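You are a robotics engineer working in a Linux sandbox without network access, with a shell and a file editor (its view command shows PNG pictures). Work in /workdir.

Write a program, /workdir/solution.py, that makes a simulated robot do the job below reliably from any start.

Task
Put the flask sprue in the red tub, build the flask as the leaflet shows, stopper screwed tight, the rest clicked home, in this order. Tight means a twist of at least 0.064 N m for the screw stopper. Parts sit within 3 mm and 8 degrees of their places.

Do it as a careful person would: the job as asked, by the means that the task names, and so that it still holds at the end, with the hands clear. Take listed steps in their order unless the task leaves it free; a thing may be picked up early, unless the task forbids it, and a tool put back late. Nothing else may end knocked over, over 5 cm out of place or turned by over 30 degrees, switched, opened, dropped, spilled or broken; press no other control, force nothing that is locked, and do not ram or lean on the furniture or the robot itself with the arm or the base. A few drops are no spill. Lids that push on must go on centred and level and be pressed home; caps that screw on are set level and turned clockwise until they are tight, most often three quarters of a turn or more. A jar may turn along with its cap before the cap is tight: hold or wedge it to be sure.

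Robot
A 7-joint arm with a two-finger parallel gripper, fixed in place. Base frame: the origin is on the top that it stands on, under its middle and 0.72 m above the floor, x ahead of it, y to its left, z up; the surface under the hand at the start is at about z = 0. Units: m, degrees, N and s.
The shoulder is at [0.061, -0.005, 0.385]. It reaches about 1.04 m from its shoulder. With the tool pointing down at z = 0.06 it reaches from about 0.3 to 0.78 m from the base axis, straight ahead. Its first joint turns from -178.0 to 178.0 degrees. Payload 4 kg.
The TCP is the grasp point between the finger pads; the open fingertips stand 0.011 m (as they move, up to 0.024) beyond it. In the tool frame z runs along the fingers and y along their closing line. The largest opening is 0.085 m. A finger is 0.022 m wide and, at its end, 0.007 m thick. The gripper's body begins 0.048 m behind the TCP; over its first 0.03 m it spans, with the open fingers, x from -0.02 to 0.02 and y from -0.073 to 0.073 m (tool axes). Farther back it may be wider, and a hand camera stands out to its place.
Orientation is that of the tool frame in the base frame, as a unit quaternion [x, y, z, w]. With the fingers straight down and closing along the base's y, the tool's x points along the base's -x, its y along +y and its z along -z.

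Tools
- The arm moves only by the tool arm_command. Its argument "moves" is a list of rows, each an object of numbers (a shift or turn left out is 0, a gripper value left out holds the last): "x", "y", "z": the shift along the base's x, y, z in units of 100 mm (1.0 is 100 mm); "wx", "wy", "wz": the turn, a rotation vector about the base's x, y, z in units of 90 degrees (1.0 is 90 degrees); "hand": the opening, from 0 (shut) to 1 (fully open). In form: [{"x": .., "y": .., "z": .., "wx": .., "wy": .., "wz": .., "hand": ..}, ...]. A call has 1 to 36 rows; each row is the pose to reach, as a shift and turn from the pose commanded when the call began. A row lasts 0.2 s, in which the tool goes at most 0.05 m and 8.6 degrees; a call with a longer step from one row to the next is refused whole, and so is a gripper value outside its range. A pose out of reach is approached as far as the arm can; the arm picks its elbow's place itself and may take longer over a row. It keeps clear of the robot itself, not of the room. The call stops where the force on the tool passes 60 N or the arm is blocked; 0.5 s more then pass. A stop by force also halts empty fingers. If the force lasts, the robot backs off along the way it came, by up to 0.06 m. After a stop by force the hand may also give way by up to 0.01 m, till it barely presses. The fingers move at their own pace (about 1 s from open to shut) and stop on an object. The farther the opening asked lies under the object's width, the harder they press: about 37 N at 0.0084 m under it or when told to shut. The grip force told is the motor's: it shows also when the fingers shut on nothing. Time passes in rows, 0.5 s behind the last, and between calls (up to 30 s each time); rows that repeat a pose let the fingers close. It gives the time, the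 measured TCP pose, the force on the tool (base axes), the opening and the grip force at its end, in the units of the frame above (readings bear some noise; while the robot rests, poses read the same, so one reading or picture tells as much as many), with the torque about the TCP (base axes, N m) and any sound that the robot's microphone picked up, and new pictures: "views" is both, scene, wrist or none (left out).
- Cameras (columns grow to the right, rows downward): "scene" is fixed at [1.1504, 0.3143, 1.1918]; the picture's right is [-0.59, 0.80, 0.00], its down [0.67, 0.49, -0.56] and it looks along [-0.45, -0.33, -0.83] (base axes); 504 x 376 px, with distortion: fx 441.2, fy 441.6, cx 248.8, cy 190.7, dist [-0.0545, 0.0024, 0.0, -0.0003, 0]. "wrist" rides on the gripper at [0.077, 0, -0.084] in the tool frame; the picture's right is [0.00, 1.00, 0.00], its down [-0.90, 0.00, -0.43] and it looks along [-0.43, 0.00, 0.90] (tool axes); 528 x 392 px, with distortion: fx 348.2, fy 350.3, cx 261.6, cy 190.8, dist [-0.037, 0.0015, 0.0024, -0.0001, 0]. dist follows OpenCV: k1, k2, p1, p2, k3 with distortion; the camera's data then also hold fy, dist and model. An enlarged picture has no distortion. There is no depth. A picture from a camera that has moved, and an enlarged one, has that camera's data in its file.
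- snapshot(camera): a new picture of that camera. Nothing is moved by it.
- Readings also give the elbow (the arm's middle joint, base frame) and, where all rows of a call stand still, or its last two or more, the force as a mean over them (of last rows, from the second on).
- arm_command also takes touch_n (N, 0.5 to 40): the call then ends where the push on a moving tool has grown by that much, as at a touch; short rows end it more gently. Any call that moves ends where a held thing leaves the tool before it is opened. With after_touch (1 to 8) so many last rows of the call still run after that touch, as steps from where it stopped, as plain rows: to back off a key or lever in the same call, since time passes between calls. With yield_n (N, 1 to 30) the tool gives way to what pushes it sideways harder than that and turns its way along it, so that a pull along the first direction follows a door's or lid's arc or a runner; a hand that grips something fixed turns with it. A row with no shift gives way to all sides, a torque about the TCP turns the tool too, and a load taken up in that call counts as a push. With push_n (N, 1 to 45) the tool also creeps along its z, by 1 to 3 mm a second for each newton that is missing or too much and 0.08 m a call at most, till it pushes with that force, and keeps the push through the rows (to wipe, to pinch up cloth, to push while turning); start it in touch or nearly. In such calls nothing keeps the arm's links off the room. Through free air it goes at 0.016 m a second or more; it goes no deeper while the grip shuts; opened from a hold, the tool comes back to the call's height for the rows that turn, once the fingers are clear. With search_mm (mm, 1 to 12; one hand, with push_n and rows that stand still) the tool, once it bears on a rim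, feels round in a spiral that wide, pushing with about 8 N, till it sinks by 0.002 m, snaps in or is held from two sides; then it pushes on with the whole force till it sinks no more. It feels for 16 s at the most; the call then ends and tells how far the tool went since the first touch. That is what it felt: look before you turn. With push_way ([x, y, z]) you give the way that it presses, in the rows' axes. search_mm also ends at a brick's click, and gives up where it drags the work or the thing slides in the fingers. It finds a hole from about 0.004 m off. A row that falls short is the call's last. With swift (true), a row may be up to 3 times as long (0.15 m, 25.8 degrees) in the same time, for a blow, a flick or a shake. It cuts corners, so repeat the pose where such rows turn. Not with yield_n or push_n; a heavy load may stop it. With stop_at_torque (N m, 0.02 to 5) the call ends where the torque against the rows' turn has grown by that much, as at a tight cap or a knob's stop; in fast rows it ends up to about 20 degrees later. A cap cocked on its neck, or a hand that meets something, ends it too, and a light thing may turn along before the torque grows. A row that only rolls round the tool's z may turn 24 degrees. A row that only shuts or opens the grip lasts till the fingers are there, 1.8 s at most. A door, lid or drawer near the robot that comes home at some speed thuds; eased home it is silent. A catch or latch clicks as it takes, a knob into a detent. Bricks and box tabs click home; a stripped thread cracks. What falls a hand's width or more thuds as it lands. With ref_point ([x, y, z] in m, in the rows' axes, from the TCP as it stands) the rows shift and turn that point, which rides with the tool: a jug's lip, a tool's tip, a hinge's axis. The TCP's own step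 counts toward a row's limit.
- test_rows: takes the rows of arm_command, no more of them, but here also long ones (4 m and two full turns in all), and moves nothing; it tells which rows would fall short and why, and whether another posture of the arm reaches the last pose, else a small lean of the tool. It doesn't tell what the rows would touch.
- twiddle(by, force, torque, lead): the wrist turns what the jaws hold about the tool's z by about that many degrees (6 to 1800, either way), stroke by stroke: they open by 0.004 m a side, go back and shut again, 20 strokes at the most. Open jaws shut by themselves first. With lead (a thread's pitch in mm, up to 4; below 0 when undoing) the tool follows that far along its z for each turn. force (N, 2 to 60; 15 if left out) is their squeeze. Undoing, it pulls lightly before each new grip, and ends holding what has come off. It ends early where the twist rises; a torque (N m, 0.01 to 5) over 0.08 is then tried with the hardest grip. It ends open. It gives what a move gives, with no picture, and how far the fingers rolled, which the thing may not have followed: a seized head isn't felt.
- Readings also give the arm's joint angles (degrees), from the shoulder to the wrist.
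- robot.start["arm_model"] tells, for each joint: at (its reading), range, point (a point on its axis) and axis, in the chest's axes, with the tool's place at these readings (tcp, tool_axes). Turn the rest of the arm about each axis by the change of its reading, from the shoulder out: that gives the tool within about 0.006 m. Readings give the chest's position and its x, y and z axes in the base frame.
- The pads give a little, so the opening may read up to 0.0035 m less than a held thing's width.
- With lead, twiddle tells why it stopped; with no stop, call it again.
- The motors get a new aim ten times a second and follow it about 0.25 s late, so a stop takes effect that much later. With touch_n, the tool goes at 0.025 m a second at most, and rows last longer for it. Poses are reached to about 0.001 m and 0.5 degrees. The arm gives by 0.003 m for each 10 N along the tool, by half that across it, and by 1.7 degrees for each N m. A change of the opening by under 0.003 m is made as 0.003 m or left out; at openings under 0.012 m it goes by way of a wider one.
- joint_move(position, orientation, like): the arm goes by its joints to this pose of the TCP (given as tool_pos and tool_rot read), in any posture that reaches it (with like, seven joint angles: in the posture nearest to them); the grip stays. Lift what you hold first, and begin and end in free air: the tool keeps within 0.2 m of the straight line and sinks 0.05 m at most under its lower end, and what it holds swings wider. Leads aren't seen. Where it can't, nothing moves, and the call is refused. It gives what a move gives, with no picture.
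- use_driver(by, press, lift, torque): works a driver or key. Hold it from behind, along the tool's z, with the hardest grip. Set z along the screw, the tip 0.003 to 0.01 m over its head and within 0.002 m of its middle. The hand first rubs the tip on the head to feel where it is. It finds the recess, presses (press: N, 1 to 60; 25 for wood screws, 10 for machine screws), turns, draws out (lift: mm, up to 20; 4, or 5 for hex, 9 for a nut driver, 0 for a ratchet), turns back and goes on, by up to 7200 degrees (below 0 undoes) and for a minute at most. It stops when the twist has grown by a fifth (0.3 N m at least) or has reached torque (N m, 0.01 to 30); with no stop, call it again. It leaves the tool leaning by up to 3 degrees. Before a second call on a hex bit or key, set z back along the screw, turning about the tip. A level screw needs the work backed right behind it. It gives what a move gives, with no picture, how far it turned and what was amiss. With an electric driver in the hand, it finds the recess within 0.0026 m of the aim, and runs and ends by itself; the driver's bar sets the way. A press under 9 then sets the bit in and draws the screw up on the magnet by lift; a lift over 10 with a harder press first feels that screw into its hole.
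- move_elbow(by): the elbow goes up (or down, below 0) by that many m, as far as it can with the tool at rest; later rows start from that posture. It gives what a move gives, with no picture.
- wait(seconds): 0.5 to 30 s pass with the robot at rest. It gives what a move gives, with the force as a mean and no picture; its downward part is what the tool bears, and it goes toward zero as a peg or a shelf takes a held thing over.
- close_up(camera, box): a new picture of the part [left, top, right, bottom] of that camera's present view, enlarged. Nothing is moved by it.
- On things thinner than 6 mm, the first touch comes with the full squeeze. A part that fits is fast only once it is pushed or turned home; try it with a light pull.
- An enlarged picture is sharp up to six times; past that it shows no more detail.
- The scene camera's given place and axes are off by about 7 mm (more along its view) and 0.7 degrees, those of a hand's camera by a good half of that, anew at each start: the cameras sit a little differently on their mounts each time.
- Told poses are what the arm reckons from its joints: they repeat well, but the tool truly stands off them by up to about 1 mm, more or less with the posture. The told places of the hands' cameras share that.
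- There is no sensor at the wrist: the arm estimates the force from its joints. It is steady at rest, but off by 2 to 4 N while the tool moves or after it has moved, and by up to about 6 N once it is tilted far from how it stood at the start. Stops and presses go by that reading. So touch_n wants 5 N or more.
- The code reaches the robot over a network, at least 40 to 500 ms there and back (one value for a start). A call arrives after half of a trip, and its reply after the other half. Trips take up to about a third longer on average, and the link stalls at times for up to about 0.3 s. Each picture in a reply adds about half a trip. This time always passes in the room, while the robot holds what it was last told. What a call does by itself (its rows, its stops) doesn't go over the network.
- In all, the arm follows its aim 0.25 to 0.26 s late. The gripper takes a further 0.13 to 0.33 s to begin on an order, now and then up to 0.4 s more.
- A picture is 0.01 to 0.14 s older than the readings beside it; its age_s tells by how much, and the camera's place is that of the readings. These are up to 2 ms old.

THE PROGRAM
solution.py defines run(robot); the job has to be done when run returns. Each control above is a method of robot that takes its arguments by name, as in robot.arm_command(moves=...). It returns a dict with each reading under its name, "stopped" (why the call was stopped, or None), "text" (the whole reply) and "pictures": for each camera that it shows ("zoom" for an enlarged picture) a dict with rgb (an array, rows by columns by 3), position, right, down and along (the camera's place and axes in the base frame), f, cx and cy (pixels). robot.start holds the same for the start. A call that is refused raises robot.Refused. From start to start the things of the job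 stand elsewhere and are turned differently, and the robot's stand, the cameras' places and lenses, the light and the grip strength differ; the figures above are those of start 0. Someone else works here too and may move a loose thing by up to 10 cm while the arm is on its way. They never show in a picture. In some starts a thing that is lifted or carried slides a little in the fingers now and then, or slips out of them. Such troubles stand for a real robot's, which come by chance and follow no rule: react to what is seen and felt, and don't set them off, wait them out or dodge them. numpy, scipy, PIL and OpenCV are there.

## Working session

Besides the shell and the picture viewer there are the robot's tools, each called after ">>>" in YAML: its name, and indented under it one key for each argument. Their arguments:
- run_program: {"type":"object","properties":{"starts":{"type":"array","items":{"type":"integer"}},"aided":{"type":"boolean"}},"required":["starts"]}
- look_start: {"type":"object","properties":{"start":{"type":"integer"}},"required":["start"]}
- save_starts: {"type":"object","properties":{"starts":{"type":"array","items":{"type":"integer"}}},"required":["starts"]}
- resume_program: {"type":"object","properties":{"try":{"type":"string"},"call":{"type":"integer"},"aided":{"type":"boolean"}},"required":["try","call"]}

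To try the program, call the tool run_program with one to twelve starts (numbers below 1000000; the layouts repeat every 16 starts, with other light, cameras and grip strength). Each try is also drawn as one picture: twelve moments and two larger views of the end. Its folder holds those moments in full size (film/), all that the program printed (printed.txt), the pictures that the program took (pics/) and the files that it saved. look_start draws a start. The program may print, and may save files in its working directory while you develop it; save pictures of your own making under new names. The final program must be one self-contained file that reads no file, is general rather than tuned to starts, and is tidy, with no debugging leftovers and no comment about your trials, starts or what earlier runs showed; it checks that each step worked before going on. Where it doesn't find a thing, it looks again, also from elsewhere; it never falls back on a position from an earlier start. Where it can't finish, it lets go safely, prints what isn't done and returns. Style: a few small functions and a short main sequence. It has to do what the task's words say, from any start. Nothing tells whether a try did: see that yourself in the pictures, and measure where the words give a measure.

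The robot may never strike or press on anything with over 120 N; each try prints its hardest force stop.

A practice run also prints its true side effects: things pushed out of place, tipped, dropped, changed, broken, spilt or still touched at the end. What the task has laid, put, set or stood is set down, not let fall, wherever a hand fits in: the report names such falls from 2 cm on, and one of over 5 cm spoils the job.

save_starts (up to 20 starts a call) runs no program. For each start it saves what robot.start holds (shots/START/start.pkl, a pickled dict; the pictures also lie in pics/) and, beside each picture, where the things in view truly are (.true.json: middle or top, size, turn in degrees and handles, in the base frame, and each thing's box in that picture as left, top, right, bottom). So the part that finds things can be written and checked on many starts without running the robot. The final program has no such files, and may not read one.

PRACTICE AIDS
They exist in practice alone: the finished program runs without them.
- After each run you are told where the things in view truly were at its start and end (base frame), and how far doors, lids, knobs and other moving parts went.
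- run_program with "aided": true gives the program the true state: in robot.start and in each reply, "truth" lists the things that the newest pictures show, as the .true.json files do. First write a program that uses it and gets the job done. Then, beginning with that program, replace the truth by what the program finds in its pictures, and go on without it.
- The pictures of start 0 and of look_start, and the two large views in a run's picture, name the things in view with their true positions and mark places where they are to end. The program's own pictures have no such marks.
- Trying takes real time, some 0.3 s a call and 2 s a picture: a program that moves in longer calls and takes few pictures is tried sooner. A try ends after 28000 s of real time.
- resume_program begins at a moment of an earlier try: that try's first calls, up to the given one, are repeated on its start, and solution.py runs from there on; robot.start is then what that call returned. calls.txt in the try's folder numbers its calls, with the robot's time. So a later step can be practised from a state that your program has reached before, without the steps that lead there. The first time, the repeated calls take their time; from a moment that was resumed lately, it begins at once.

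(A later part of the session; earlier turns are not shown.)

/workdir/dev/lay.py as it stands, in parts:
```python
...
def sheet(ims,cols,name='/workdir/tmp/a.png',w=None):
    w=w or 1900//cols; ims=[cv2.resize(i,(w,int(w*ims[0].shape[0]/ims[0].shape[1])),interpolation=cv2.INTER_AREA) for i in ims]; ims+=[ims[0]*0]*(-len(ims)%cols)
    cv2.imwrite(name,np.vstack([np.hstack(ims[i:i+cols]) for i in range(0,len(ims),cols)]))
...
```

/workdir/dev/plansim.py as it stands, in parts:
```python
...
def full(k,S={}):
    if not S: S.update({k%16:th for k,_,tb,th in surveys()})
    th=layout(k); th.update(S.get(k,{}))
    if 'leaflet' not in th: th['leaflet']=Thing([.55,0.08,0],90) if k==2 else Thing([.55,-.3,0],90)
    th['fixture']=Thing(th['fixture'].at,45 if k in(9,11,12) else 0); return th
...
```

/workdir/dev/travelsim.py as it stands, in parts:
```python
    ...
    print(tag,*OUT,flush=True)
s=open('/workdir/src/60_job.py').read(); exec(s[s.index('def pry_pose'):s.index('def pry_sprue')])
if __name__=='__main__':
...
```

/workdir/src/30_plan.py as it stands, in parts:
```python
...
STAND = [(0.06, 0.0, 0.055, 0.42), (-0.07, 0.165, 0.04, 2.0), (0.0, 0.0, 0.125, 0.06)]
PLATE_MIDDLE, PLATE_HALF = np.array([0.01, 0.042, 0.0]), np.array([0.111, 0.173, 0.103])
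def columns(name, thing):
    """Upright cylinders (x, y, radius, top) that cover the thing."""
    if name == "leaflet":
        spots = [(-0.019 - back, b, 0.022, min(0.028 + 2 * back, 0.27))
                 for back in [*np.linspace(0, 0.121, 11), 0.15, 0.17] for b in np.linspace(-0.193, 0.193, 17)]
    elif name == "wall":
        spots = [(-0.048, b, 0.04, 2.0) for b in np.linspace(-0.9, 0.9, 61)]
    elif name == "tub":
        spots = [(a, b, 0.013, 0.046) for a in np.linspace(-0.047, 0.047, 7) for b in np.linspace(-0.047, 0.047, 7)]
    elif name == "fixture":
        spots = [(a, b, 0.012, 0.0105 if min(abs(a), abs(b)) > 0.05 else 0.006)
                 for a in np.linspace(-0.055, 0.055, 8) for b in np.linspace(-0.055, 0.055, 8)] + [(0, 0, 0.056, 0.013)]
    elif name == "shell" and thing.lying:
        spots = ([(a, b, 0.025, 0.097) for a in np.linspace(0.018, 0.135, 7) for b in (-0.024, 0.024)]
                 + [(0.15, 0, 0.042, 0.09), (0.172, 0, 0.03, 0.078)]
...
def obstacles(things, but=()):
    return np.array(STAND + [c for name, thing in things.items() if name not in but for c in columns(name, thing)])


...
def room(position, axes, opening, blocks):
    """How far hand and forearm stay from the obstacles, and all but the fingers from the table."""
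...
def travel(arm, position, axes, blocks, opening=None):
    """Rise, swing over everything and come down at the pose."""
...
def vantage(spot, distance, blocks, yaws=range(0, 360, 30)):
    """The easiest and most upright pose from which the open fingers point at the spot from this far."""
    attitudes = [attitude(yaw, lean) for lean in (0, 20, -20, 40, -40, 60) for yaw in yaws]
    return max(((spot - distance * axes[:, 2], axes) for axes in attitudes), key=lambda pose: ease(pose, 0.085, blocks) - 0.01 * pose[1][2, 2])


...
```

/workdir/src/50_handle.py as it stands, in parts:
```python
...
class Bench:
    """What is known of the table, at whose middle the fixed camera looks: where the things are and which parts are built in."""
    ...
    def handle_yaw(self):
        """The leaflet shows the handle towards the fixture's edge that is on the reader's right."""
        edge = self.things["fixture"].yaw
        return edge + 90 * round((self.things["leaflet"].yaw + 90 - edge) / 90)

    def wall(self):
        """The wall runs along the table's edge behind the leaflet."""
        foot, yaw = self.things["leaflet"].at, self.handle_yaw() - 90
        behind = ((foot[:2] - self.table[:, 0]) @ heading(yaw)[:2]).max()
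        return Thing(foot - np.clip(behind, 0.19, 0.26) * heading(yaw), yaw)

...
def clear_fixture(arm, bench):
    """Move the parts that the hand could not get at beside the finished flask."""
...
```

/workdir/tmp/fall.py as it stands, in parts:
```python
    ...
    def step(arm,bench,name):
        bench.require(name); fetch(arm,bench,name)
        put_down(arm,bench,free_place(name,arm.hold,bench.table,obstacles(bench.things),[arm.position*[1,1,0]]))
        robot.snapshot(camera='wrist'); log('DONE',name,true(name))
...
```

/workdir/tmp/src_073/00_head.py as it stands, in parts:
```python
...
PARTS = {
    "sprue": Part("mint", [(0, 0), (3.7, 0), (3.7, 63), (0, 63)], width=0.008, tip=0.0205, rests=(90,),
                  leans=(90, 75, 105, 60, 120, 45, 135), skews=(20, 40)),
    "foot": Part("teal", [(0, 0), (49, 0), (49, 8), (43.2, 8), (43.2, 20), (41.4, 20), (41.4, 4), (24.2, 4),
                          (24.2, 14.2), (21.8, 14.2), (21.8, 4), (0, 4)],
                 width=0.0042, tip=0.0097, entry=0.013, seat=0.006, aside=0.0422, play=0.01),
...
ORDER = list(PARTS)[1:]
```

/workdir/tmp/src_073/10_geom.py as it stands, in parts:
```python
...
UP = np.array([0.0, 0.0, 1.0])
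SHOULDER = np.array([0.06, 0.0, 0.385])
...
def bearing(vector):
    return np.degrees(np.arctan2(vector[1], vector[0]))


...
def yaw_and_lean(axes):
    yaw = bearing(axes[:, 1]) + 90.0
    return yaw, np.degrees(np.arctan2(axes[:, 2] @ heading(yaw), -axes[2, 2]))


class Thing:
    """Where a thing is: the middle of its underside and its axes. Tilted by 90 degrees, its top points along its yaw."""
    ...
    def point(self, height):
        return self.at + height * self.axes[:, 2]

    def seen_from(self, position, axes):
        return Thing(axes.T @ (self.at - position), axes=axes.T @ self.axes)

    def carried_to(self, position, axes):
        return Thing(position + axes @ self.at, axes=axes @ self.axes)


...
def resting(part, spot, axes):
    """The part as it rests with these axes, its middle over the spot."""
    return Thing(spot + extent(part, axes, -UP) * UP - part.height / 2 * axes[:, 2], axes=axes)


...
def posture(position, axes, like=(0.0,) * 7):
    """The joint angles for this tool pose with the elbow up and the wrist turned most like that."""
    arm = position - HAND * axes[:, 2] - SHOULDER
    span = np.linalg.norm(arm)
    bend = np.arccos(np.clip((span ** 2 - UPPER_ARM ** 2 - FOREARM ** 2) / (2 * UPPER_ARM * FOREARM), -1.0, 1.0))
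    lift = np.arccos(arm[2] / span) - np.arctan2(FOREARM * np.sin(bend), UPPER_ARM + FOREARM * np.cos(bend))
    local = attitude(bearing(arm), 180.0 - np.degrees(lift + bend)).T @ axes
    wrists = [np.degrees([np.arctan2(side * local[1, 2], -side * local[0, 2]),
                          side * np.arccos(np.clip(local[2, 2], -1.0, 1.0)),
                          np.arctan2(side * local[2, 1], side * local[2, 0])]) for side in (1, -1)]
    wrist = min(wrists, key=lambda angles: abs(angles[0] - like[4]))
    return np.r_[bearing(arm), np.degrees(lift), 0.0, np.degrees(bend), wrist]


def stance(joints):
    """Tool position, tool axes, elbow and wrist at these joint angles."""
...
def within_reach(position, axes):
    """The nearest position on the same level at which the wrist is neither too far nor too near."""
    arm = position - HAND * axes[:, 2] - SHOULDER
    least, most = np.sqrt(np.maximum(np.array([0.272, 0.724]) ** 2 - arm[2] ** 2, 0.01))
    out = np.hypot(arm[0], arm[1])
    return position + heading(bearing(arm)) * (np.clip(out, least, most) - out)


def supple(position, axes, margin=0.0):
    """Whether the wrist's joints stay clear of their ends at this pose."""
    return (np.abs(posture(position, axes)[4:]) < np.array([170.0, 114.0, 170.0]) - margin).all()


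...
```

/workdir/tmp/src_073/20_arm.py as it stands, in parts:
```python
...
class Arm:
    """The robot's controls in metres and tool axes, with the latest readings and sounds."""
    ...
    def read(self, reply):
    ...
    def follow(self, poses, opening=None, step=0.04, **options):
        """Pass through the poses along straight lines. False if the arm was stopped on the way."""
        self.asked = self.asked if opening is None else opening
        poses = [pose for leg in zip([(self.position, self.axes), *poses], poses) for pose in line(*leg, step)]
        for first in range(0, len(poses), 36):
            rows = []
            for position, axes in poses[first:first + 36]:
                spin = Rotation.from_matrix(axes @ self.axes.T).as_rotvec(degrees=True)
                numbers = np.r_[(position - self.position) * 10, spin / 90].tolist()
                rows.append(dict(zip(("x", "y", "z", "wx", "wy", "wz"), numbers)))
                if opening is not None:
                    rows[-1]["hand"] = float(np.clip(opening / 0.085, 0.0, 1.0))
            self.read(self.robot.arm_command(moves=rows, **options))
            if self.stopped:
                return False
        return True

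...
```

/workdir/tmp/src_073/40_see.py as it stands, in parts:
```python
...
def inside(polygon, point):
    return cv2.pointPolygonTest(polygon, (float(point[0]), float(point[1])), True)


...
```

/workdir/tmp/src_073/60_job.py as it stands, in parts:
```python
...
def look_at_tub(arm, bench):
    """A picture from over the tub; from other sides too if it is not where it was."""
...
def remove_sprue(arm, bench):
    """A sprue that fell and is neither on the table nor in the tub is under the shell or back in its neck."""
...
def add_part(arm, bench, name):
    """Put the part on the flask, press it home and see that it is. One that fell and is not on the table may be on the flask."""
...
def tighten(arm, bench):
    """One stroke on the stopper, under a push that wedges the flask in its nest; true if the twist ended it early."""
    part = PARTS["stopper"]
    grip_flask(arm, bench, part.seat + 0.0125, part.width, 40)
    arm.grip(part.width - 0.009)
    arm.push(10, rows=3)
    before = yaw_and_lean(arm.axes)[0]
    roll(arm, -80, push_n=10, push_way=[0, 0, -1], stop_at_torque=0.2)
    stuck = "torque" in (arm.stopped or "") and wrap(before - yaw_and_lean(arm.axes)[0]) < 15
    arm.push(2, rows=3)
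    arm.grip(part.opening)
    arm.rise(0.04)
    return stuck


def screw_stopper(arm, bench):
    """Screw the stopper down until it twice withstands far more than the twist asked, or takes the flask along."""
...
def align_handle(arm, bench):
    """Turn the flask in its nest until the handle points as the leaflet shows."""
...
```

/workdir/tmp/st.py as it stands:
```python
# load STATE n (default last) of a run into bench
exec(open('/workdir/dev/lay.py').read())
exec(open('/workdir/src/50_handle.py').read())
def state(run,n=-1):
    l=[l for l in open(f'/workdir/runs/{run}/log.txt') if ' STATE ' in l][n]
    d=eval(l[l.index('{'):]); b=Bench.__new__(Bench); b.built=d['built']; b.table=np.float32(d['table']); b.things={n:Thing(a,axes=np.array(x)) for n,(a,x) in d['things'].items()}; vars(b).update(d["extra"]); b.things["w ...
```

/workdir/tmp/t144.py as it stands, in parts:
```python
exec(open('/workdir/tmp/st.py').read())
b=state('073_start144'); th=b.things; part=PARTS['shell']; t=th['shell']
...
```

```bash
cd /workdir; sed -i 's/spots = \[(-0.048, b, 0.04, 2.0)/spots = [(-0.045, b, 0.04, 2.0)/' src/30_plan.py; ./build.sh; ls dev tmp/*.py; cat dev/plansim.py | head -70; cat dev/lay.py | head -70
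```

```text
tmp/ce.py
tmp/ce2.py
tmp/chaos.py
tmp/close.py
tmp/dr.py
tmp/droop.py
tmp/drop.py
tmp/drops.py
tmp/e.py
tmp/e1.py
tmp/e2.py
tmp/ev.py
tmp/exp.py
tmp/fall.py
tmp/fp.py
tmp/fx.py
tmp/fx2.py
tmp/fx3.py
tmp/gl.py
tmp/grab.py
tmp/lay_all.py
tmp/m.py
tmp/mc.py
tmp/mcp.py
tmp/mem.py
tmp/mh.py
tmp/mh2.py
tmp/mp.py
tmp/only_sprue.py
tmp/pc.py
tmp/perch.py
tmp/probe.py
tmp/q.py
tmp/r.py
tmp/roll.py
tmp/saved.py
tmp/solution_074.py
tmp/sprue.py
tmp/st.py
tmp/t.py
tmp/t1.py
tmp/t144.py
tmp/t156.py
tmp/t2.py
tmp/t3.py
tmp/t4.py
tmp/t5.py
tmp/t6.py
tmp/t7.py
tmp/t8.py
tmp/t9.py
tmp/v.py
tmp/wall.py
tmp/why.py

dev:
aided.py
base0.py
brief.sh
cal0.py
closeval.py
ed.py
exp_lib.py
findeval.py
fits.py
lay.py
log.sh
mech.py
mech2.py
mont.py
odd.sh
plansim.py
poseval.py
prof.py
rng.sh
start13.py
state.sh
stationsim.py
tab.py
tr.sh
trace.py
travelsim.py
exec(open('/workdir/dev/lay.py').read())
exec(open('/workdir/src/50_handle.py').read())
import time
FIX[9]=(.351,-.505)
LOG=[]
def pick_up(arm,bench,name,yaw,lean):
    part=PARTS[name]; pose=grip_pose(part,bench.things[name],yaw,lean); r=room(*pose,part.opening,obstacles(bench.things,but=[name]))
    arm.hold=bench.things.pop(name).seen_from(*pose); arm.holding=name; LOG.append(f"{name}[{lean:.0f},{r*1e3:.0f}]")
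def put_down(arm,bench,place):
    bench.things[arm.holding]=place; LOG[-1]+='>>(%.2f,%.2f)'%tuple(place.at[:2]); arm.holding=None
class A: pass
def measure_shell(*a): pass
def simulate(th,tag):
    b=Bench.__new__(Bench); b.things=th; b.built=[]; th.pop('sprue',None); arm=A(); LOG.clear(); t=time.time()
    b.table=find_table([View(start(tag%16)['pictures']['scene'])]); first=dict(th)
    try:
        if th['shell'].lying: stage(arm,b,'shell')
        for name in PARTS:
            if name=='liner': LOG.append('|'); clear_fixture(arm,b); LOG.append('|')
            if name not in th: b.built.append(name); continue
            part=PARTS[name]; goal=Thing(th['fixture'].at+part.seat*UP,b.handle_yaw())
            fetch(arm,b,name,*([goal] if name=='shell' else []))
            if name!='shell':
                e,goal=best_turn(part,arm.hold,goal.at,obstacles(th,but=b.built+['fixture']))
                if e<0.005: LOG.append('!!tight%.0f'%(e*1e3))
            th[name]=goal; b.built.append(name)
    except Trouble as e: LOG.append('TROUBLE '+str(e))
    print(tag,round(time.time()-t),' '.join(l for l in LOG if '>>' in l or '[' not in l or int(l.split(',')[1][:-1])<8))
    return first
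def full(k,S={}):
    if not S: S.update({k%16:th for k,_,tb,th in surveys()})
    th=layout(k); th.update(S.get(k,{}))
    if 'leaflet' not in th: th['leaflet']=Thing([.55,0.08,0],90) if k==2 else Thing([.55,-.3,0],90)
    th['fixture']=Thing(th['fixture'].at,45 if k in(9,11,12) else 0); return th
if __name__=='__main__':
    for k in range(16): simulate(full(k),k)
import pickle,json,glob,sys
exec(open('/workdir/src/00_head.py').read()); exec(open('/workdir/src/10_geom.py').read()); exec(open('/workdir/src/30_plan.py').read()); exec(open('/workdir/dev/aided.py').read())
FIX={0:(.600,-.140),1:(.594,-.131),2:(.489,.257),3:(.49,.275),4:(.603,-.147),5:(.331,-.107),6:(.594,-.142),7:(.6,-.148),8:(.603,-.133),9:(.351,-.505),10:(.597,-.153),11:(.337,-.532),12:(.394,.465),13:(.600,-.140),14:(.601,.252),15:(.58,-.144)}
def layout(k):
    things={}
    for f in sorted(glob.glob(f'/workdir/shots/{k}/pics/*.true.json')):
        j=json.load(open(f)); absorb(j if isinstance(j,list) else j['things'],things)
    things['fixture']=Thing(np.r_[FIX[k],0.0],0); return things
def start(k): return pickle.load(open(f'/workdir/shots/{k}/start.pkl','rb'))
class FakeArm:
    def __init__(s,hand,mount=np.zeros(6),wood=None): s.position,s.axes,s.opening=hand; s.mount=mount; s.wood=wood
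def surveys():
    for f in sorted(glob.glob('/workdir/runs/*/survey.pkl')):
        d=pickle.load(open(f,'rb')); k=int(f.split('start')[1].split('/')[0]); th={}; absorb(list(d['raw'].values()),th); th['fixture']=Thing(np.r_[FIX[k%16],0.0],0)
        yield k,[View(p,FakeArm(h)) for p,h in d['views']],d['table'],th
exec(open('/workdir/src/40_see.py').read())
def overlay(view,section,thing,scale=2,mask=True):
    im=cv2.resize(view.rgb[:,:,::-1].astype('u1'),None,fx=scale,fy=scale,interpolation=cv2.INTER_CUBIC)
    P=outline(section,(view.origin-thing.at)@thing.axes)[0]@thing.axes.T+thing.at
    for u,v in view.project(P): cv2.circle(im,(int(((u+.5)*scale-.5)*8),int(((v+.5)*scale-.5)*8)),8,(255,0,255),-1,cv2.LINE_AA,3)
    if mask:
        cs,_=cv2.findContours(cv2.resize((view.free<.5).astype('u1'),None,fx=scale,fy=scale),cv2.RETR_LIST,cv2.CHAIN_APPROX_SIMPLE); cv2.drawContours(im,cs,-1,(0,255,0),1)
    return im
def sheet(ims,cols,name='/workdir/tmp/a.png',w=None):
    w=w or 1900//cols; ims=[cv2.resize(i,(w,int(w*ims[0].shape[0]/ims[0].shape[1])),interpolation=cv2.INTER_AREA) for i in ims]; ims+=[ims[0]*0]*(-len(ims)%cols)
    cv2.imwrite(name,np.vstack([np.hstack(ims[i:i+cols]) for i in range(0,len(ims),cols)]))
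exec(open('/workdir/src/45_find.py').read())
def plan_view(th,table=None,title='',extra=(),S=420):
    im=np.full((int(1.9*S),int(1.5*S),3),255,np.uint8); px=lambda p:(int((p[0]+.3)*S),int((.95-p[1])*S))
    if table is not None: cv2.fillPoly(im,[np.array([px(p) for p in table.reshape(-1,2)])],(179,222,245))
    for c in STAND: cv2.circle(im,px(c),int(c[2]*S),(150,150,150),-1)
    for n,t in th.items():
        if n=='sprue': continue
        for c in columns(n,t): cv2.circle(im,px(c),max(1,int(c[2]*S)),{'leaflet':(220,220,220),'tub':(0,0,255),'fixture':(0,0,0),'shell':(200,200,0)}.get(n,(255,80,80)),-1)
    for n,t in th.items(): cv2.putText(im,n,px(t.at),0,.4,(0,110,0),1,cv2.LINE_AA)
    for r in (.32,.66): cv2.circle(im,px((.06,0)),int(r*S),(100,100,100),1)
    for p in extra: cv2.circle(im,px(p),3,(255,0,255),-1)
    cv2.putText(im,title,(10,30),0,1,(0,0,0),2); return im
def load_fit(run,n):
    d=pickle.load(open(glob.glob(f'/workdir/runs/{run:03d}_start*' if isinstance(run,int) else f'/workdir/runs/{run}')[0]+'/fit%03d.pkl'%n,'rb'))
    d['views']=[View(p,FakeArm(h,m)) for p,h,m in d['views']]
    for k in('before','after'): d[k]=Thing(d[k][0],axes=d[k][1])
    return d
def raw2(v): return cv2.resize(v.rgb[:,:,::-1].astype('u1'),None,fx=2,fy=2,interpolation=cv2.INTER_CUBIC)
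def load_parts(f):
    d=pickle.load(open(f,'rb')); wood=d.get('wood')
    if wood is None: wood=np.median([wood_tone(tones(cv2.GaussianBlur(p['rgb'].astype('f4'),(0,0),.7))) for p,h in d['views']],axis=0)
    d['wood']=wood; d['views']=[View(p,FakeArm(h,d['mount'],wood)) for p,h in d['views']]
    d['true']={}; absorb(list(d['raw'].values()),d['true']); d['things']={n:Thing(a,axes=x) for n,(a,x) in d['things'].items()}; return d
```

```bash
cd /workdir; cat > tmp/lays.py <<'E'
exec(open('/workdir/tmp/st.py').read())
import glob,os
L={}
for r in sorted(glob.glob('/workdir/runs/068_*')+glob.glob('/workdir/runs/071_*')+glob.glob('/workdir/runs/073_*')):
    k=int(r.split('start')[1])%16; b=state(os.path.basename(r),0)
    if all(n in b.things for n in ORDER): L[k]=b
if __name__=='__main__':
  ims=[]
  for k,b in sorted(L.items()):
    th=b.things; F=Thing(th['fixture'].at,b.handle_yaw()); im=np.full((330,560,3),255,np.uint8); S=430
    px=lambda p:(lambda q:(int((q[0]+.5)*S),int((.32-q[1])*S)))((np.r_[p[:2],0]-F.at)@F.axes)
    cv2.fillPoly(im,[np.array([px(p) for p in b.table.reshape(-1,2)])],(179,222,245))
    cv2.fillPoly(im,[np.array([px(PLATE_MIDDLE+PLATE_HALF*[a,c,0]) for a,c in((1,1),(1,-1),(-1,-1),(-1,1))])],(120,120,120))
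    for c in STAND[:2]: cv2.circle(im,px(np.array(c)),int(c[2]*S),(0,0,0),1)
    for n,t in th.items():
        for c in columns(n,t): cv2.circle(im,px(np.array(c)),max(1,int(c[2]*S)),{'leaflet':(220,220,220),'wall':(230,230,230),'tub':(0,0,255),'fixture':(0,0,0),'shell':(200,200,0)}.get(n,(255,80,80)),-1)
    for n,t in th.items(): cv2.putText(im,n[:4],px(t.at),0,.4,(0,110,0),1,cv2.LINE_AA)
    cv2.putText(im,'%d hy%.0f base %s'%(k,b.handle_yaw(),(-F.at@F.axes)[:2].round(2)),(5,20),0,.6,(0,0,0),2); ims.append(im)
  sheet(ims,4,w=470)
E
python tmp/lays.py
```

```text
(no output)
```

View /workdir/tmp/a.png

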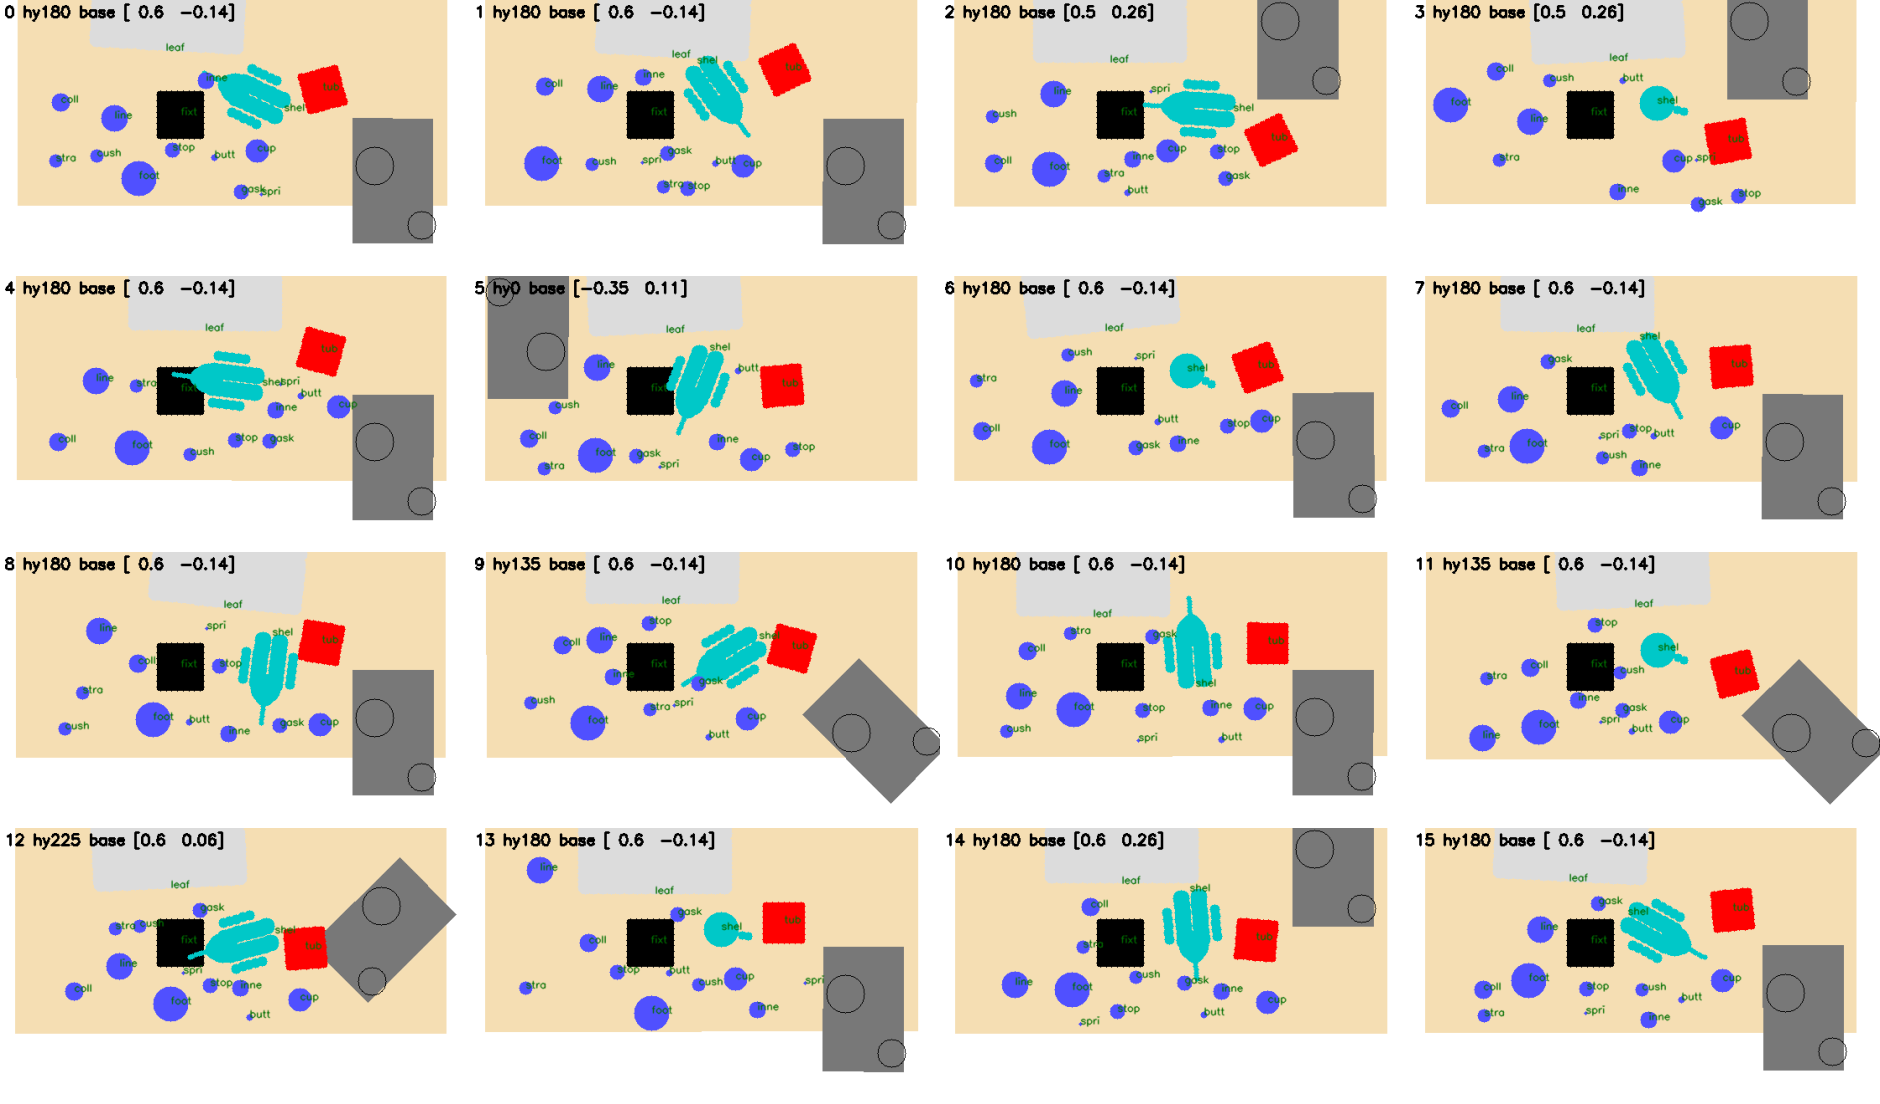

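```bash
cd /workdir; cat > tmp/syn.py <<'E'
# whole job on synthetic layouts with a kinematic stand-in
__name__,_n='x',__name__
exec(open('/workdir/tmp/lays.py').read())
exec(open('/workdir/src/10_geom.py').read()); exec(open('/workdir/src/20_arm.py').read()); exec(open('/workdir/src/60_job.py').read())
__name__=_n
from multiprocessing import Pool
import collections,time,traceback
cv2.setNumThreads(1)
def local(b):
    F=Thing(b.things['fixture'].at,b.handle_yaw()); return F,{n:t.seen_from(F.at,F.axes) for n,t in b.things.items()}
LOC={k:local(b) for k,b in L.items()}
def make(seed):
    rng=np.random.default_rng(seed); k=rng.choice([0,0,1,2,3,5,9,11,12,14]); F,own=LOC[k]; b=Bench.__new__(Bench)
    b.table=L[k].table; b.built=[]; b.may_lie={'shell','sprue'}; b.surveyed=True; b.sprue='fast'
    th=b.things={'fixture':L[k].things['fixture']}
    def pick(n): return LOC[rng.choice(list(LOC))][1][n]
    def ok(n,t,need):
        o=np.array(columns(n,t)); 
        if n=='shell' and t.lying: o=o[~((o[:,1]!=o[:,1]))]; o=np.vstack([o[:22],o[22::2]])
        ob=obstacles(th,but=['wall']+['fixture']*(n=='shell' and t.lying))
        if n=='shell' and t.lying:
            fx=np.array(columns('fixture',th['fixture']))
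            if (np.linalg.norm(o[:14,None,:2]-fx[:,:2],axis=2)-0.005-fx[:,2]).min()<0: return False
        pl=(np.abs(o[:,:2]-PLATE_MIDDLE[:2])-PLATE_HALF[:2]+0.02).max(axis=1)-o[:,2]
        return pl.min()>0 and (np.linalg.norm(o[:,None,:2]-ob[:,:2],axis=2)-o[:,2:3]-ob[:,2]).min()>need and inside(b.table,t.at)>0.015 and np.hypot(*t.at[:2])<1.03
    for _ in range(100):
        t=pick('leaflet'); t=Thing(t.at+[rng.normal(0,.02),0,0],t.yaw).carried_to(F.at,F.axes); th.pop('leaflet',None)
        if ok('leaflet',t,0.0): break
    else: t=L[k].things['leaflet']
    th['leaflet']=t; th['wall']=b.wall()
    for n in ['tub','shell','foot','liner','cup']+[n for n in ORDER if n not in('shell','foot','liner','cup')]:
        for _ in range(2000):
            t=pick(n)
            if n=='shell':
                c=t.point(.1*t.lying)*[1,1,0]+np.r_[rng.normal(0,.015,2),0]
                t=resting(PARTS[n],c,Thing(c,rng.uniform(0,360),90,61).axes) if t.lying else Thing(c,rng.uniform(-40,5))
            else: t=Thing(t.at*[1,1,0]+np.r_[rng.normal(0,.015 if n=='tub' else .035,2),0],rng.uniform(0,360))
            t=t.carried_to(F.at,F.axes)
            if ok(n,t,0.006): th[n]=t; break
        else: return None,k
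    return b,k
NOTE=[]
class Rob:
    class Refused(Exception): pass
    start=None
    def __init__(s,b):
        s.j=np.array([bearing(b.things['fixture'].at-SHOULDER),0,0,105,0,75,0.]); s.p,s.ax=stance(s.j)[:2]; s.w=.085; s.start=s.reply(); s.start['pictures']={'wrist':None}; s.calls=0
    def reply(s,stopped=None): return dict(tool_pos=s.p.copy(),tool_rot=Rotation.from_matrix(s.ax).as_quat(),wrist_force=[0,0,0],grip_width=s.w,finger_force=20,stopped=stopped,text='heard: pop snap',**{'joint angles':s.j.tolist()})
    def arm_command(s,moves,**k):
        m=moves[-1]; f=sys._getframe(); names=[]
        while f: names.append(f.f_code.co_name); f=f.f_back
        d=np.array([m['x'],m['y'],m['z']])/10; stop=None
        if k.get('touch_n')==10: d=d*0.4; stop='touch'
        if 'press' in names and k.get('touch_n'): d[2]+=.006; stop='touch'
        if 'lower' in names: d[2]+=.003+.012*('put_down' in names)
        if 'stop_at_torque' in k: return s.reply('torque')
        s.p=s.p+d; s.ax=Rotation.from_rotvec(np.array([m['wx'],m['wy'],m['wz']])*90,degrees=True).as_matrix()@s.ax
        if 'hand' in m: w=m['hand']*.085; s.w=w+.0045*(w<s.w-.008)
        s.j=posture(s.p,s.ax,s.j); out=np.linalg.norm(within_reach(s.p,s.ax)-s.p)
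        if out>.012 or not supple(s.p,s.ax,-4): NOTE.append('range %s %.0f %s'%([n for n in names if n not in('arm_command','follow','move','rise','settle')][:3],out*1e3,s.j[4:].round()))
        return s.reply(stop)
    def joint_move(s,position,like,orientation): s.j=np.array(like); s.p,s.ax=stance(s.j)[:2]; return s.reply()
    def twiddle(s,**k): return s.reply()
Arm.look=lambda *a:None; Arm.gripping=lambda s:True
def locate(arm,name,thing,within=0): return thing
def look_for(arm,bench,name):
    part,things=PARTS[name],bench.things
    travel(arm,*vantage(things[name].point(part.height/2),0.17+part.height/2,obstacles(things)),obstacles(things),0.085); NOTE.append('>'+name)
def measure_hold(a): pass
def measure_droop(a): pass
def fit(v,s,thing,f): return (Thing(thing.at*[1,1,0]+UP*([p for p in PARTS.values() if p.section is s][0].seat if thing.at[2]>.004 else 0),thing.yaw)),1.0
def find_handle(v,shell): return shell.yaw,1.0
def find_fittings(*a): return {'tub':CUR[0].things['tub']}
def sprue_in_tub(arm,bench): look_at_tub(arm,bench); return True
def attempt(step,arm,bench,*a): return step(arm,bench,*a)
CUR=[None]
def job(b):
    NOTE.clear(); CUR[0]=b; arm=Arm(Rob(b))
    try:
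        remove_sprue(arm,b)
        for name in ORDER:
            if name=='liner': clear_fixture(arm,b)
            if name=='stopper': screw_stopper(arm,b); align_handle(arm,b)
            else: add_part(arm,b,name)
        return 'ok'
    except Trouble as e: return str(e)+' @'+'/'.join(f.name for f in traceback.extract_tb(e.__traceback__)[1:])+' built %d'%len(b.built)
def one(seed):
    b,k=make(seed); t=time.time()
    if not b: return None
    r=job(b); return seed,int(k),r,round(time.time()-t),list(NOTE)
if __name__=='__main__':
    seeds=range(int(sys.argv[1]),int(sys.argv[2])) if len(sys.argv)==3 else map(int,sys.argv[1].split(',')); n=bad=0; st=[]
    for r in Pool(2).imap(one,seeds):
        if r:
            n+=1; bad+=r[2]!='ok'; st.append(sum(x[0]=='>' for x in r[4])); rng=sorted({x for x in r[4] if x[0]!='>'})
            if r[2]!='ok' or rng or n<3: print(*r[:4],''.join(x for x in r[4] if x[0]=='>'),rng[:2],flush=True)
    print(n,'bad',bad,'staged %.1f'%np.mean(st))
E
time python tmp/syn.py 0 16
```

```text
multiprocessing.pool.RemoteTraceback: 
"""
Traceback (most recent call last):
  File "/workdir/tmp/syn.py", line 88, in one
    b,k=make(seed); t=time.time()
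        ~~~~^^^^^^
  File "/workdir/tmp/syn.py", line 39, in make
    if ok(n,t,0.006): th[n]=t; break
       ~~^^^^^^^^^^^
  File "/workdir/tmp/syn.py", line 20, in ok
    ob=obstacles(th,but=['wall']+['fixture']*(n=='shell' and t.lying))
                                 ~~~~~~~~~~~^^~~~~~~~~~~~~~~~~~~~~~~~
TypeError: can't multiply sequence by non-int of type 'numpy.bool'
"""

The above exception was the direct cause of the following exception:

Traceback (most recent call last):
  File "/workdir/tmp/syn.py", line 93, in <module>
    for r in Pool(2).imap(one,seeds):
             ~~~~~~~~~~~~^^^^^^^^^^^
TypeError: can't multiply sequence by non-int of type 'numpy.bool'

real	0m0.624s
user	0m0.684s
sys	0m0.093s
```

```bash
cd /workdir; sed -i "s/\['fixture'\]\*(n=='shell' and t.lying)/['fixture']*bool(n=='shell' and t.lying)/" tmp/syn.py; export OMP_NUM_THREADS=1 OPENBLAS_NUM_THREADS=1; time python tmp/syn.py 0 16 2>&1 | tail -30
```

```text
0 12 there is no free way for the arm @add_part/put_on/fetch/pick_up/travel built 11 6 >shell>cushion>liner>collar>strainer []
1 3 ok 5 >shell>collar []
3 12 the hand cannot get at the spring @clear_fixture/stage/make_room built 2 2 >shell []
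4 11 there is no free place for the foot @add_part/put_on/fetch/stage built 0 1 >shell>liner []
6 3 the hand cannot get at the shell @remove_sprue/take_sprue/stage/make_room built 0 0  []
13 12 there is no free way for the arm @add_part/put_on/fetch/stage/pick_up/travel built 11 8 >shell>foot>cushion>liner>strainer>collar>spring []
16 bad 5 staged 4.2
real	0m41.821s
user	1m16.173s
sys	0m0.219s
```

```bash
cd /workdir; cat > tmp/synp.py <<'E'
import sys
args=sys.argv[1:]; exec(open('/workdir/tmp/syn.py').read().split("if __name__=='__main__'")[0])
def draw(b,title,mark=()):
    th=b.things; F=Thing(th['fixture'].at,b.handle_yaw()); im=np.full((380,560,3),255,np.uint8); S=430
    px=lambda p:(lambda q:(int((q[0]+.5)*S),int((.44-q[1])*S)))((np.r_[p[:2],0]-F.at)@F.axes)
    cv2.fillPoly(im,[np.array([px(p) for p in b.table.reshape(-1,2)])],(179,222,245))
    cv2.fillPoly(im,[np.array([px(PLATE_MIDDLE+PLATE_HALF*[a,c,0]) for a,c in((1,1),(1,-1),(-1,-1),(-1,1))])],(120,120,120))
    for c in STAND[:2]: cv2.circle(im,px(np.array(c)),int(c[2]*S),(0,0,0),1)
    for r in(.3,.66): cv2.circle(im,px(SHOULDER),int(r*S),(130,130,130),1)
    for n,t in th.items():
        for c in columns(n,t): cv2.circle(im,px(np.array(c)),max(1,int(c[2]*S)),{'leaflet':(220,220,220),'wall':(230,230,230),'tub':(0,0,255),'fixture':(0,0,0),'shell':(200,200,0)}.get(n,(255,80,80)),-1)
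    for n,t in th.items():
        if n not in b.built: cv2.putText(im,n[:4],px(t.at),0,.45,(0,110,0),1,cv2.LINE_AA)
    cv2.putText(im,title,(5,370),0,.6,(0,0,0),2); return im
def pic(s):
    b,k=make(s); r=job(b); return draw(b,'%d %s'%(s,r.split('@')[0].replace('the ','')[-30:]+r[-8:]))
if __name__=='__main__': sheet(Pool(2).map(pic,[int(a) for a in args]),4,w=470)
E
export OMP_NUM_THREADS=1 OPENBLAS_NUM_THREADS=1; time python tmp/syn.py 16 100 2>&1 | cut -c1-220 | tail -50
```

```text
16 5 ok 6 >cushion>liner>collar>button>cup []
17 11 ok 5 >shell>liner>collar>cup []
18 12 there is no free way for the arm @screw_stopper/add_part/put_on/fetch/pick_up/travel built 7 5 >shell>foot>liner>collar>strainer []
48 0 the hand cannot get at the button @remove_sprue/take_sprue/stage/make_room/stage/make_room/stage/make_room built 0 1  []
49 0 ok 4 >collar>inner cup ["range ['pick_up', 'stage', 'fetch'] 0 [ 58.   9. 175.]", "range ['travel', 'pick_up', 'stage'] 0 [ 53.  10. 180.]"]
73 12 the hand cannot get at the spring @clear_fixture/stage/make_room built 2 2 >shell>foot []
83 11 the hand cannot get at the spring @clear_fixture/stage/make_room built 2 2 >shell>cushion []
84 bad 4 staged 4.5
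real	3m49.275s
user	7m29.477s
sys	0m1.104s
```

```bash
cd /workdir; export OMP_NUM_THREADS=1 OPENBLAS_NUM_THREADS=1; python tmp/synp.py 0 3 4 6 13 18 48 73 83 49
```

```text
(no output)
```

View /workdir/tmp/a.png

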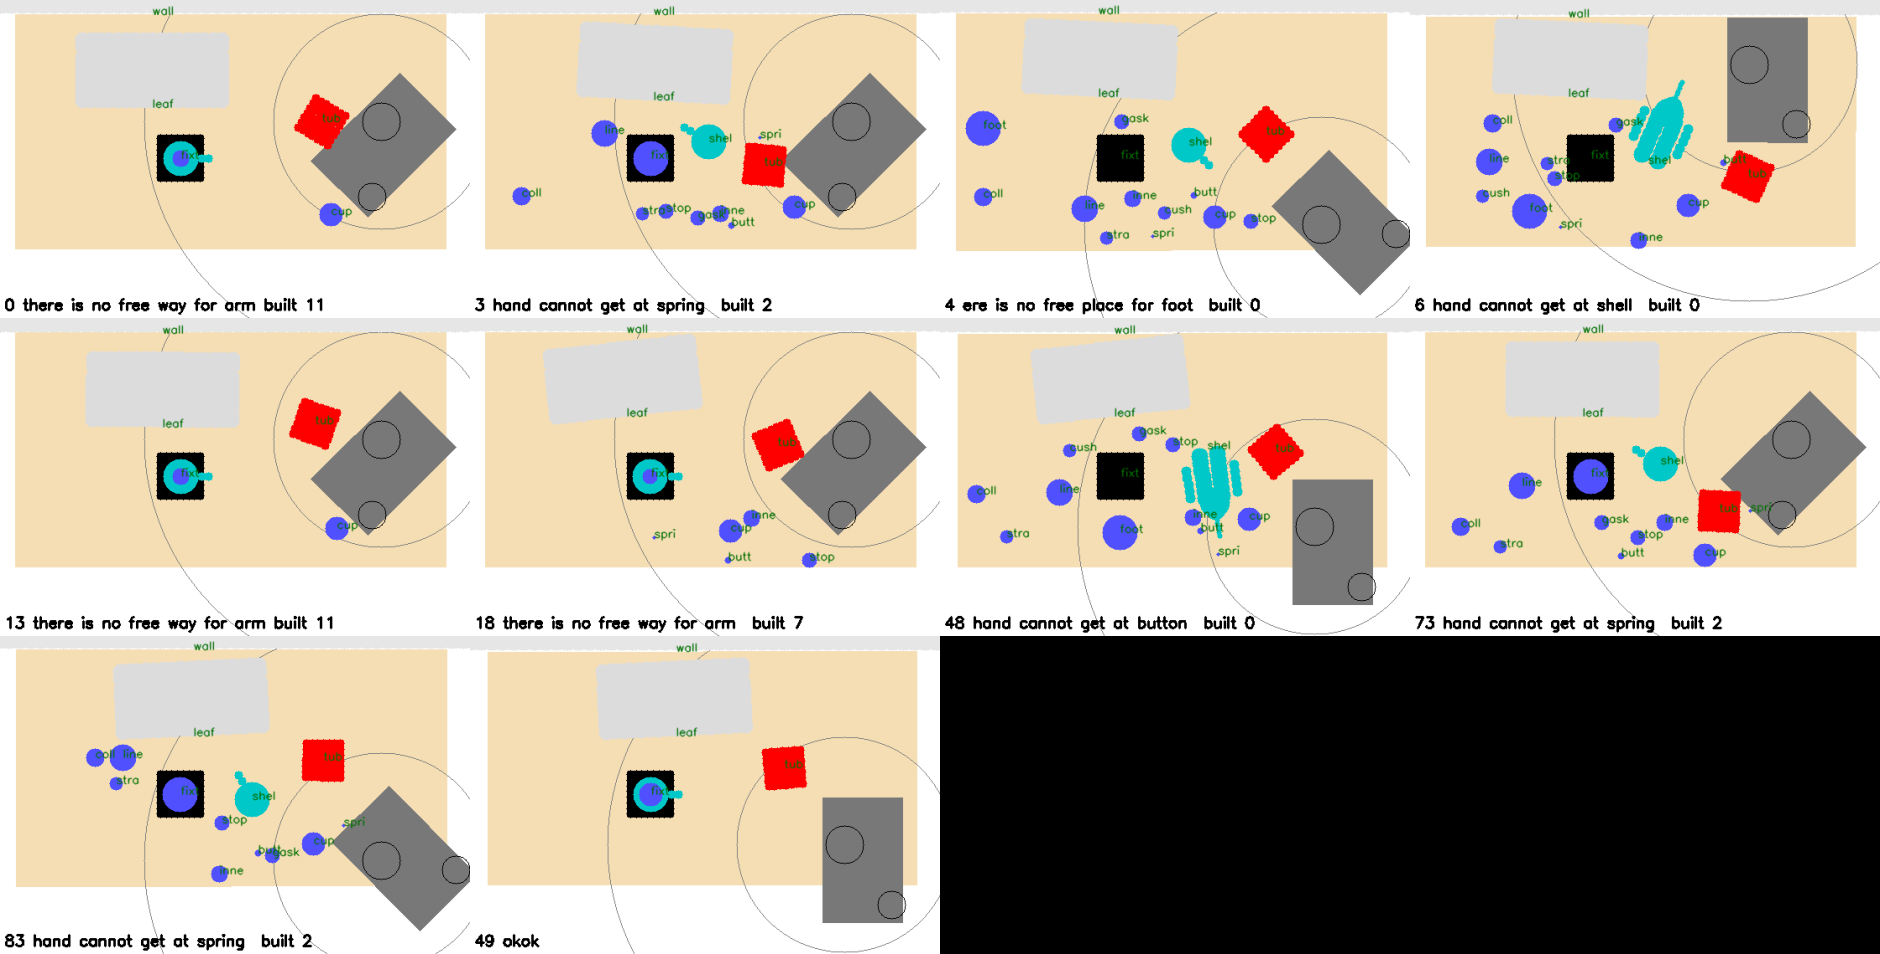

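```bash
cd /workdir; export OMP_NUM_THREADS=1 OPENBLAS_NUM_THREADS=1; cat > tmp/synd.py <<'E'
import sys
args=sys.argv[1:]; exec(open('/workdir/tmp/syn.py').read().split("if __name__=='__main__'")[0])
_t=travel
def travel(arm,position,axes,blocks,opening=None):
    try: _t(arm,position,axes,blocks,opening)
    except Trouble:
        print('from',arm.position.round(3),np.round(arm.joints),'to',position.round(3),posture(position,axes).round(),np.round(yaw_and_lean(axes)))
        for z in np.arange(position[2],.45,.05):
            p=within_reach(np.r_[position[:2],z],axes); e,w=stance(posture(p,axes))[2:]
            print('  z%.2f'%z,p.round(3),'room %.0f'%(1e3*room(p,axes,opening or .085,blocks)),'wrist',w.round(2),'elbow',e.round(2),posture(p,axes).round())
        raise
for s in args:
    b,k=make(int(s)); print(s,job(b))
E
python tmp/synd.py 0 13 18
```

```text
from [0.381 0.467 0.289] [ 55.  40.   0.  70.  -0.  70. -90.] to [-0.025  0.28   0.084] [107.  40.   0. 136.   0.   4. -48.] [59.  0.]
  z0.08 [-0.025  0.28   0.084] room 18 wrist [-0.02  0.28  0.39] elbow [-0.02  0.26  0.71] [107.  40.   0. 136.   0.   4. -48.]
  z0.13 [-0.025  0.28   0.134] room -9 wrist [-0.02  0.28  0.44] elbow [-0.    0.2   0.75] [107.  31.   0. 135.   0.  15. -48.]
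  z0.18 [-0.025  0.28   0.184] room -10 wrist [-0.02  0.28  0.49] elbow [0.02 0.15 0.78] [107.  22.   0. 132.   0.  26. -48.]
  z0.23 [-0.025  0.28   0.234] room -9 wrist [-0.02  0.28  0.54] elbow [0.03 0.1  0.79] [107.  14.   0. 129.   0.  37. -48.]
  z0.28 [-0.025  0.28   0.284] room -11 wrist [-0.02  0.28  0.59] elbow [0.04 0.06 0.8 ] [107.   8.   0. 124.   0.  48. -48.]
  z0.33 [-0.025  0.28   0.334] room -11 wrist [-0.02  0.28  0.64] elbow [0.05 0.02 0.81] [107.   3.   0. 118.   0.  59. -48.]
  z0.38 [-0.025  0.28   0.384] room -9 wrist [-0.02  0.28  0.69] elbow [ 0.06 -0.    0.81] [107.  -0.   0. 111.   0.  69. -48.]
  z0.43 [-0.025  0.28   0.434] room -7 wrist [-0.02  0.28  0.74] elbow [ 0.06 -0.01  0.81] [107.  -2.   0. 103.   0.  79. -48.]
0 there is no free way for the arm @add_part/put_on/fetch/pick_up/travel/travel built 11
from [0.381 0.467 0.289] [ 55.  40.   0.  70.  -0.  70. -90.] to [-0.028  0.262  0.086] [110.  41.   0. 129.   3.  19.   3.] [115. -10.]
  z0.09 [-0.028  0.262  0.086] room 10 wrist [-0.05  0.31  0.39] elbow [-0.03  0.26  0.7 ] [110.  41.   0. 129.   3.  19.   3.]
  z0.14 [-0.028  0.262  0.136] room -15 wrist [-0.05  0.31  0.44] elbow [-0.02  0.22  0.74] [110.  33.   0. 128.   2.  29.   4.]
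  z0.19 [-0.028  0.262  0.186] room -20 wrist [-0.05  0.31  0.49] elbow [-0.    0.17  0.77] [110.  25.   0. 126.   2.  39.   4.]
  z0.24 [-0.028  0.262  0.236] room -20 wrist [-0.05  0.31  0.54] elbow [0.02 0.12 0.78] [110.  18.   0. 123.   1.  49.   5.]
  z0.29 [-0.028  0.262  0.286] room -20 wrist [-0.05  0.31  0.59] elbow [0.03 0.09 0.8 ] [110.  13.   0. 118.   1.  59.   5.]
  z0.34 [-0.028  0.262  0.336] room -17 wrist [-0.05  0.31  0.64] elbow [0.04 0.06 0.8 ] [110.   8.   0. 113.   1.  69.   5.]
  z0.39 [-0.028  0.262  0.386] room -20 wrist [-0.05  0.31  0.69] elbow [0.05 0.04 0.8 ] [110.   5.   0. 106.   1.  79.   6.]
  z0.44 [-0.028  0.262  0.436] room -21 wrist [-0.05  0.31  0.74] elbow [0.05 0.02 0.81] [110.   3.   0.  99.   1.  88.   6.]
13 there is no free way for the arm @add_part/put_on/fetch/stage/pick_up/travel/travel built 11
from [0.381 0.467 0.266] [ 55.  41.   0.  72.  -0.  66. -90.] to [-0.095  0.318  0.069] [116.  44.   0. 125.   0.  11.  -5.] [111.   0.]
  z0.07 [-0.095  0.318  0.069] room 11 wrist [-0.1   0.32  0.38] elbow [-0.07  0.26  0.69] [116.  44.   0. 125.   0.  11.  -5.]
  z0.12 [-0.095  0.318  0.119] room -26 wrist [-0.1   0.32  0.43] elbow [-0.05  0.22  0.72] [116.  36.   0. 124.   0.  20.  -5.]
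  z0.17 [-0.095  0.318  0.169] room -43 wrist [-0.1   0.32  0.48] elbow [-0.03  0.18  0.75] [116.  29.   0. 122.   0.  29.  -5.]
  z0.22 [-0.095  0.318  0.219] room -43 wrist [-0.1   0.32  0.53] elbow [-0.01  0.14  0.77] [116.  22.   0. 119.   0.  38.  -5.]
  z0.27 [-0.095  0.318  0.269] room -43 wrist [-0.1   0.32  0.58] elbow [0.01 0.11 0.79] [116.  17.   0. 115.   0.  48.  -5.]
  z0.32 [-0.095  0.318  0.319] room -42 wrist [-0.1   0.32  0.63] elbow [0.02 0.08 0.8 ] [116.  12.   0. 110.   0.  58.  -5.]
  z0.37 [-0.095  0.318  0.369] room -37 wrist [-0.1   0.32  0.68] elbow [0.03 0.06 0.8 ] [116.   9.   0. 104.   0.  67.  -5.]
  z0.42 [-0.095  0.318  0.419] room -36 wrist [-0.1   0.32  0.73] elbow [0.04 0.04 0.8 ] [116.   7.   0.  97.   0.  76.  -5.]
18 there is no free way for the arm @screw_stopper/add_part/put_on/fetch/pick_up/travel/travel built 7
```

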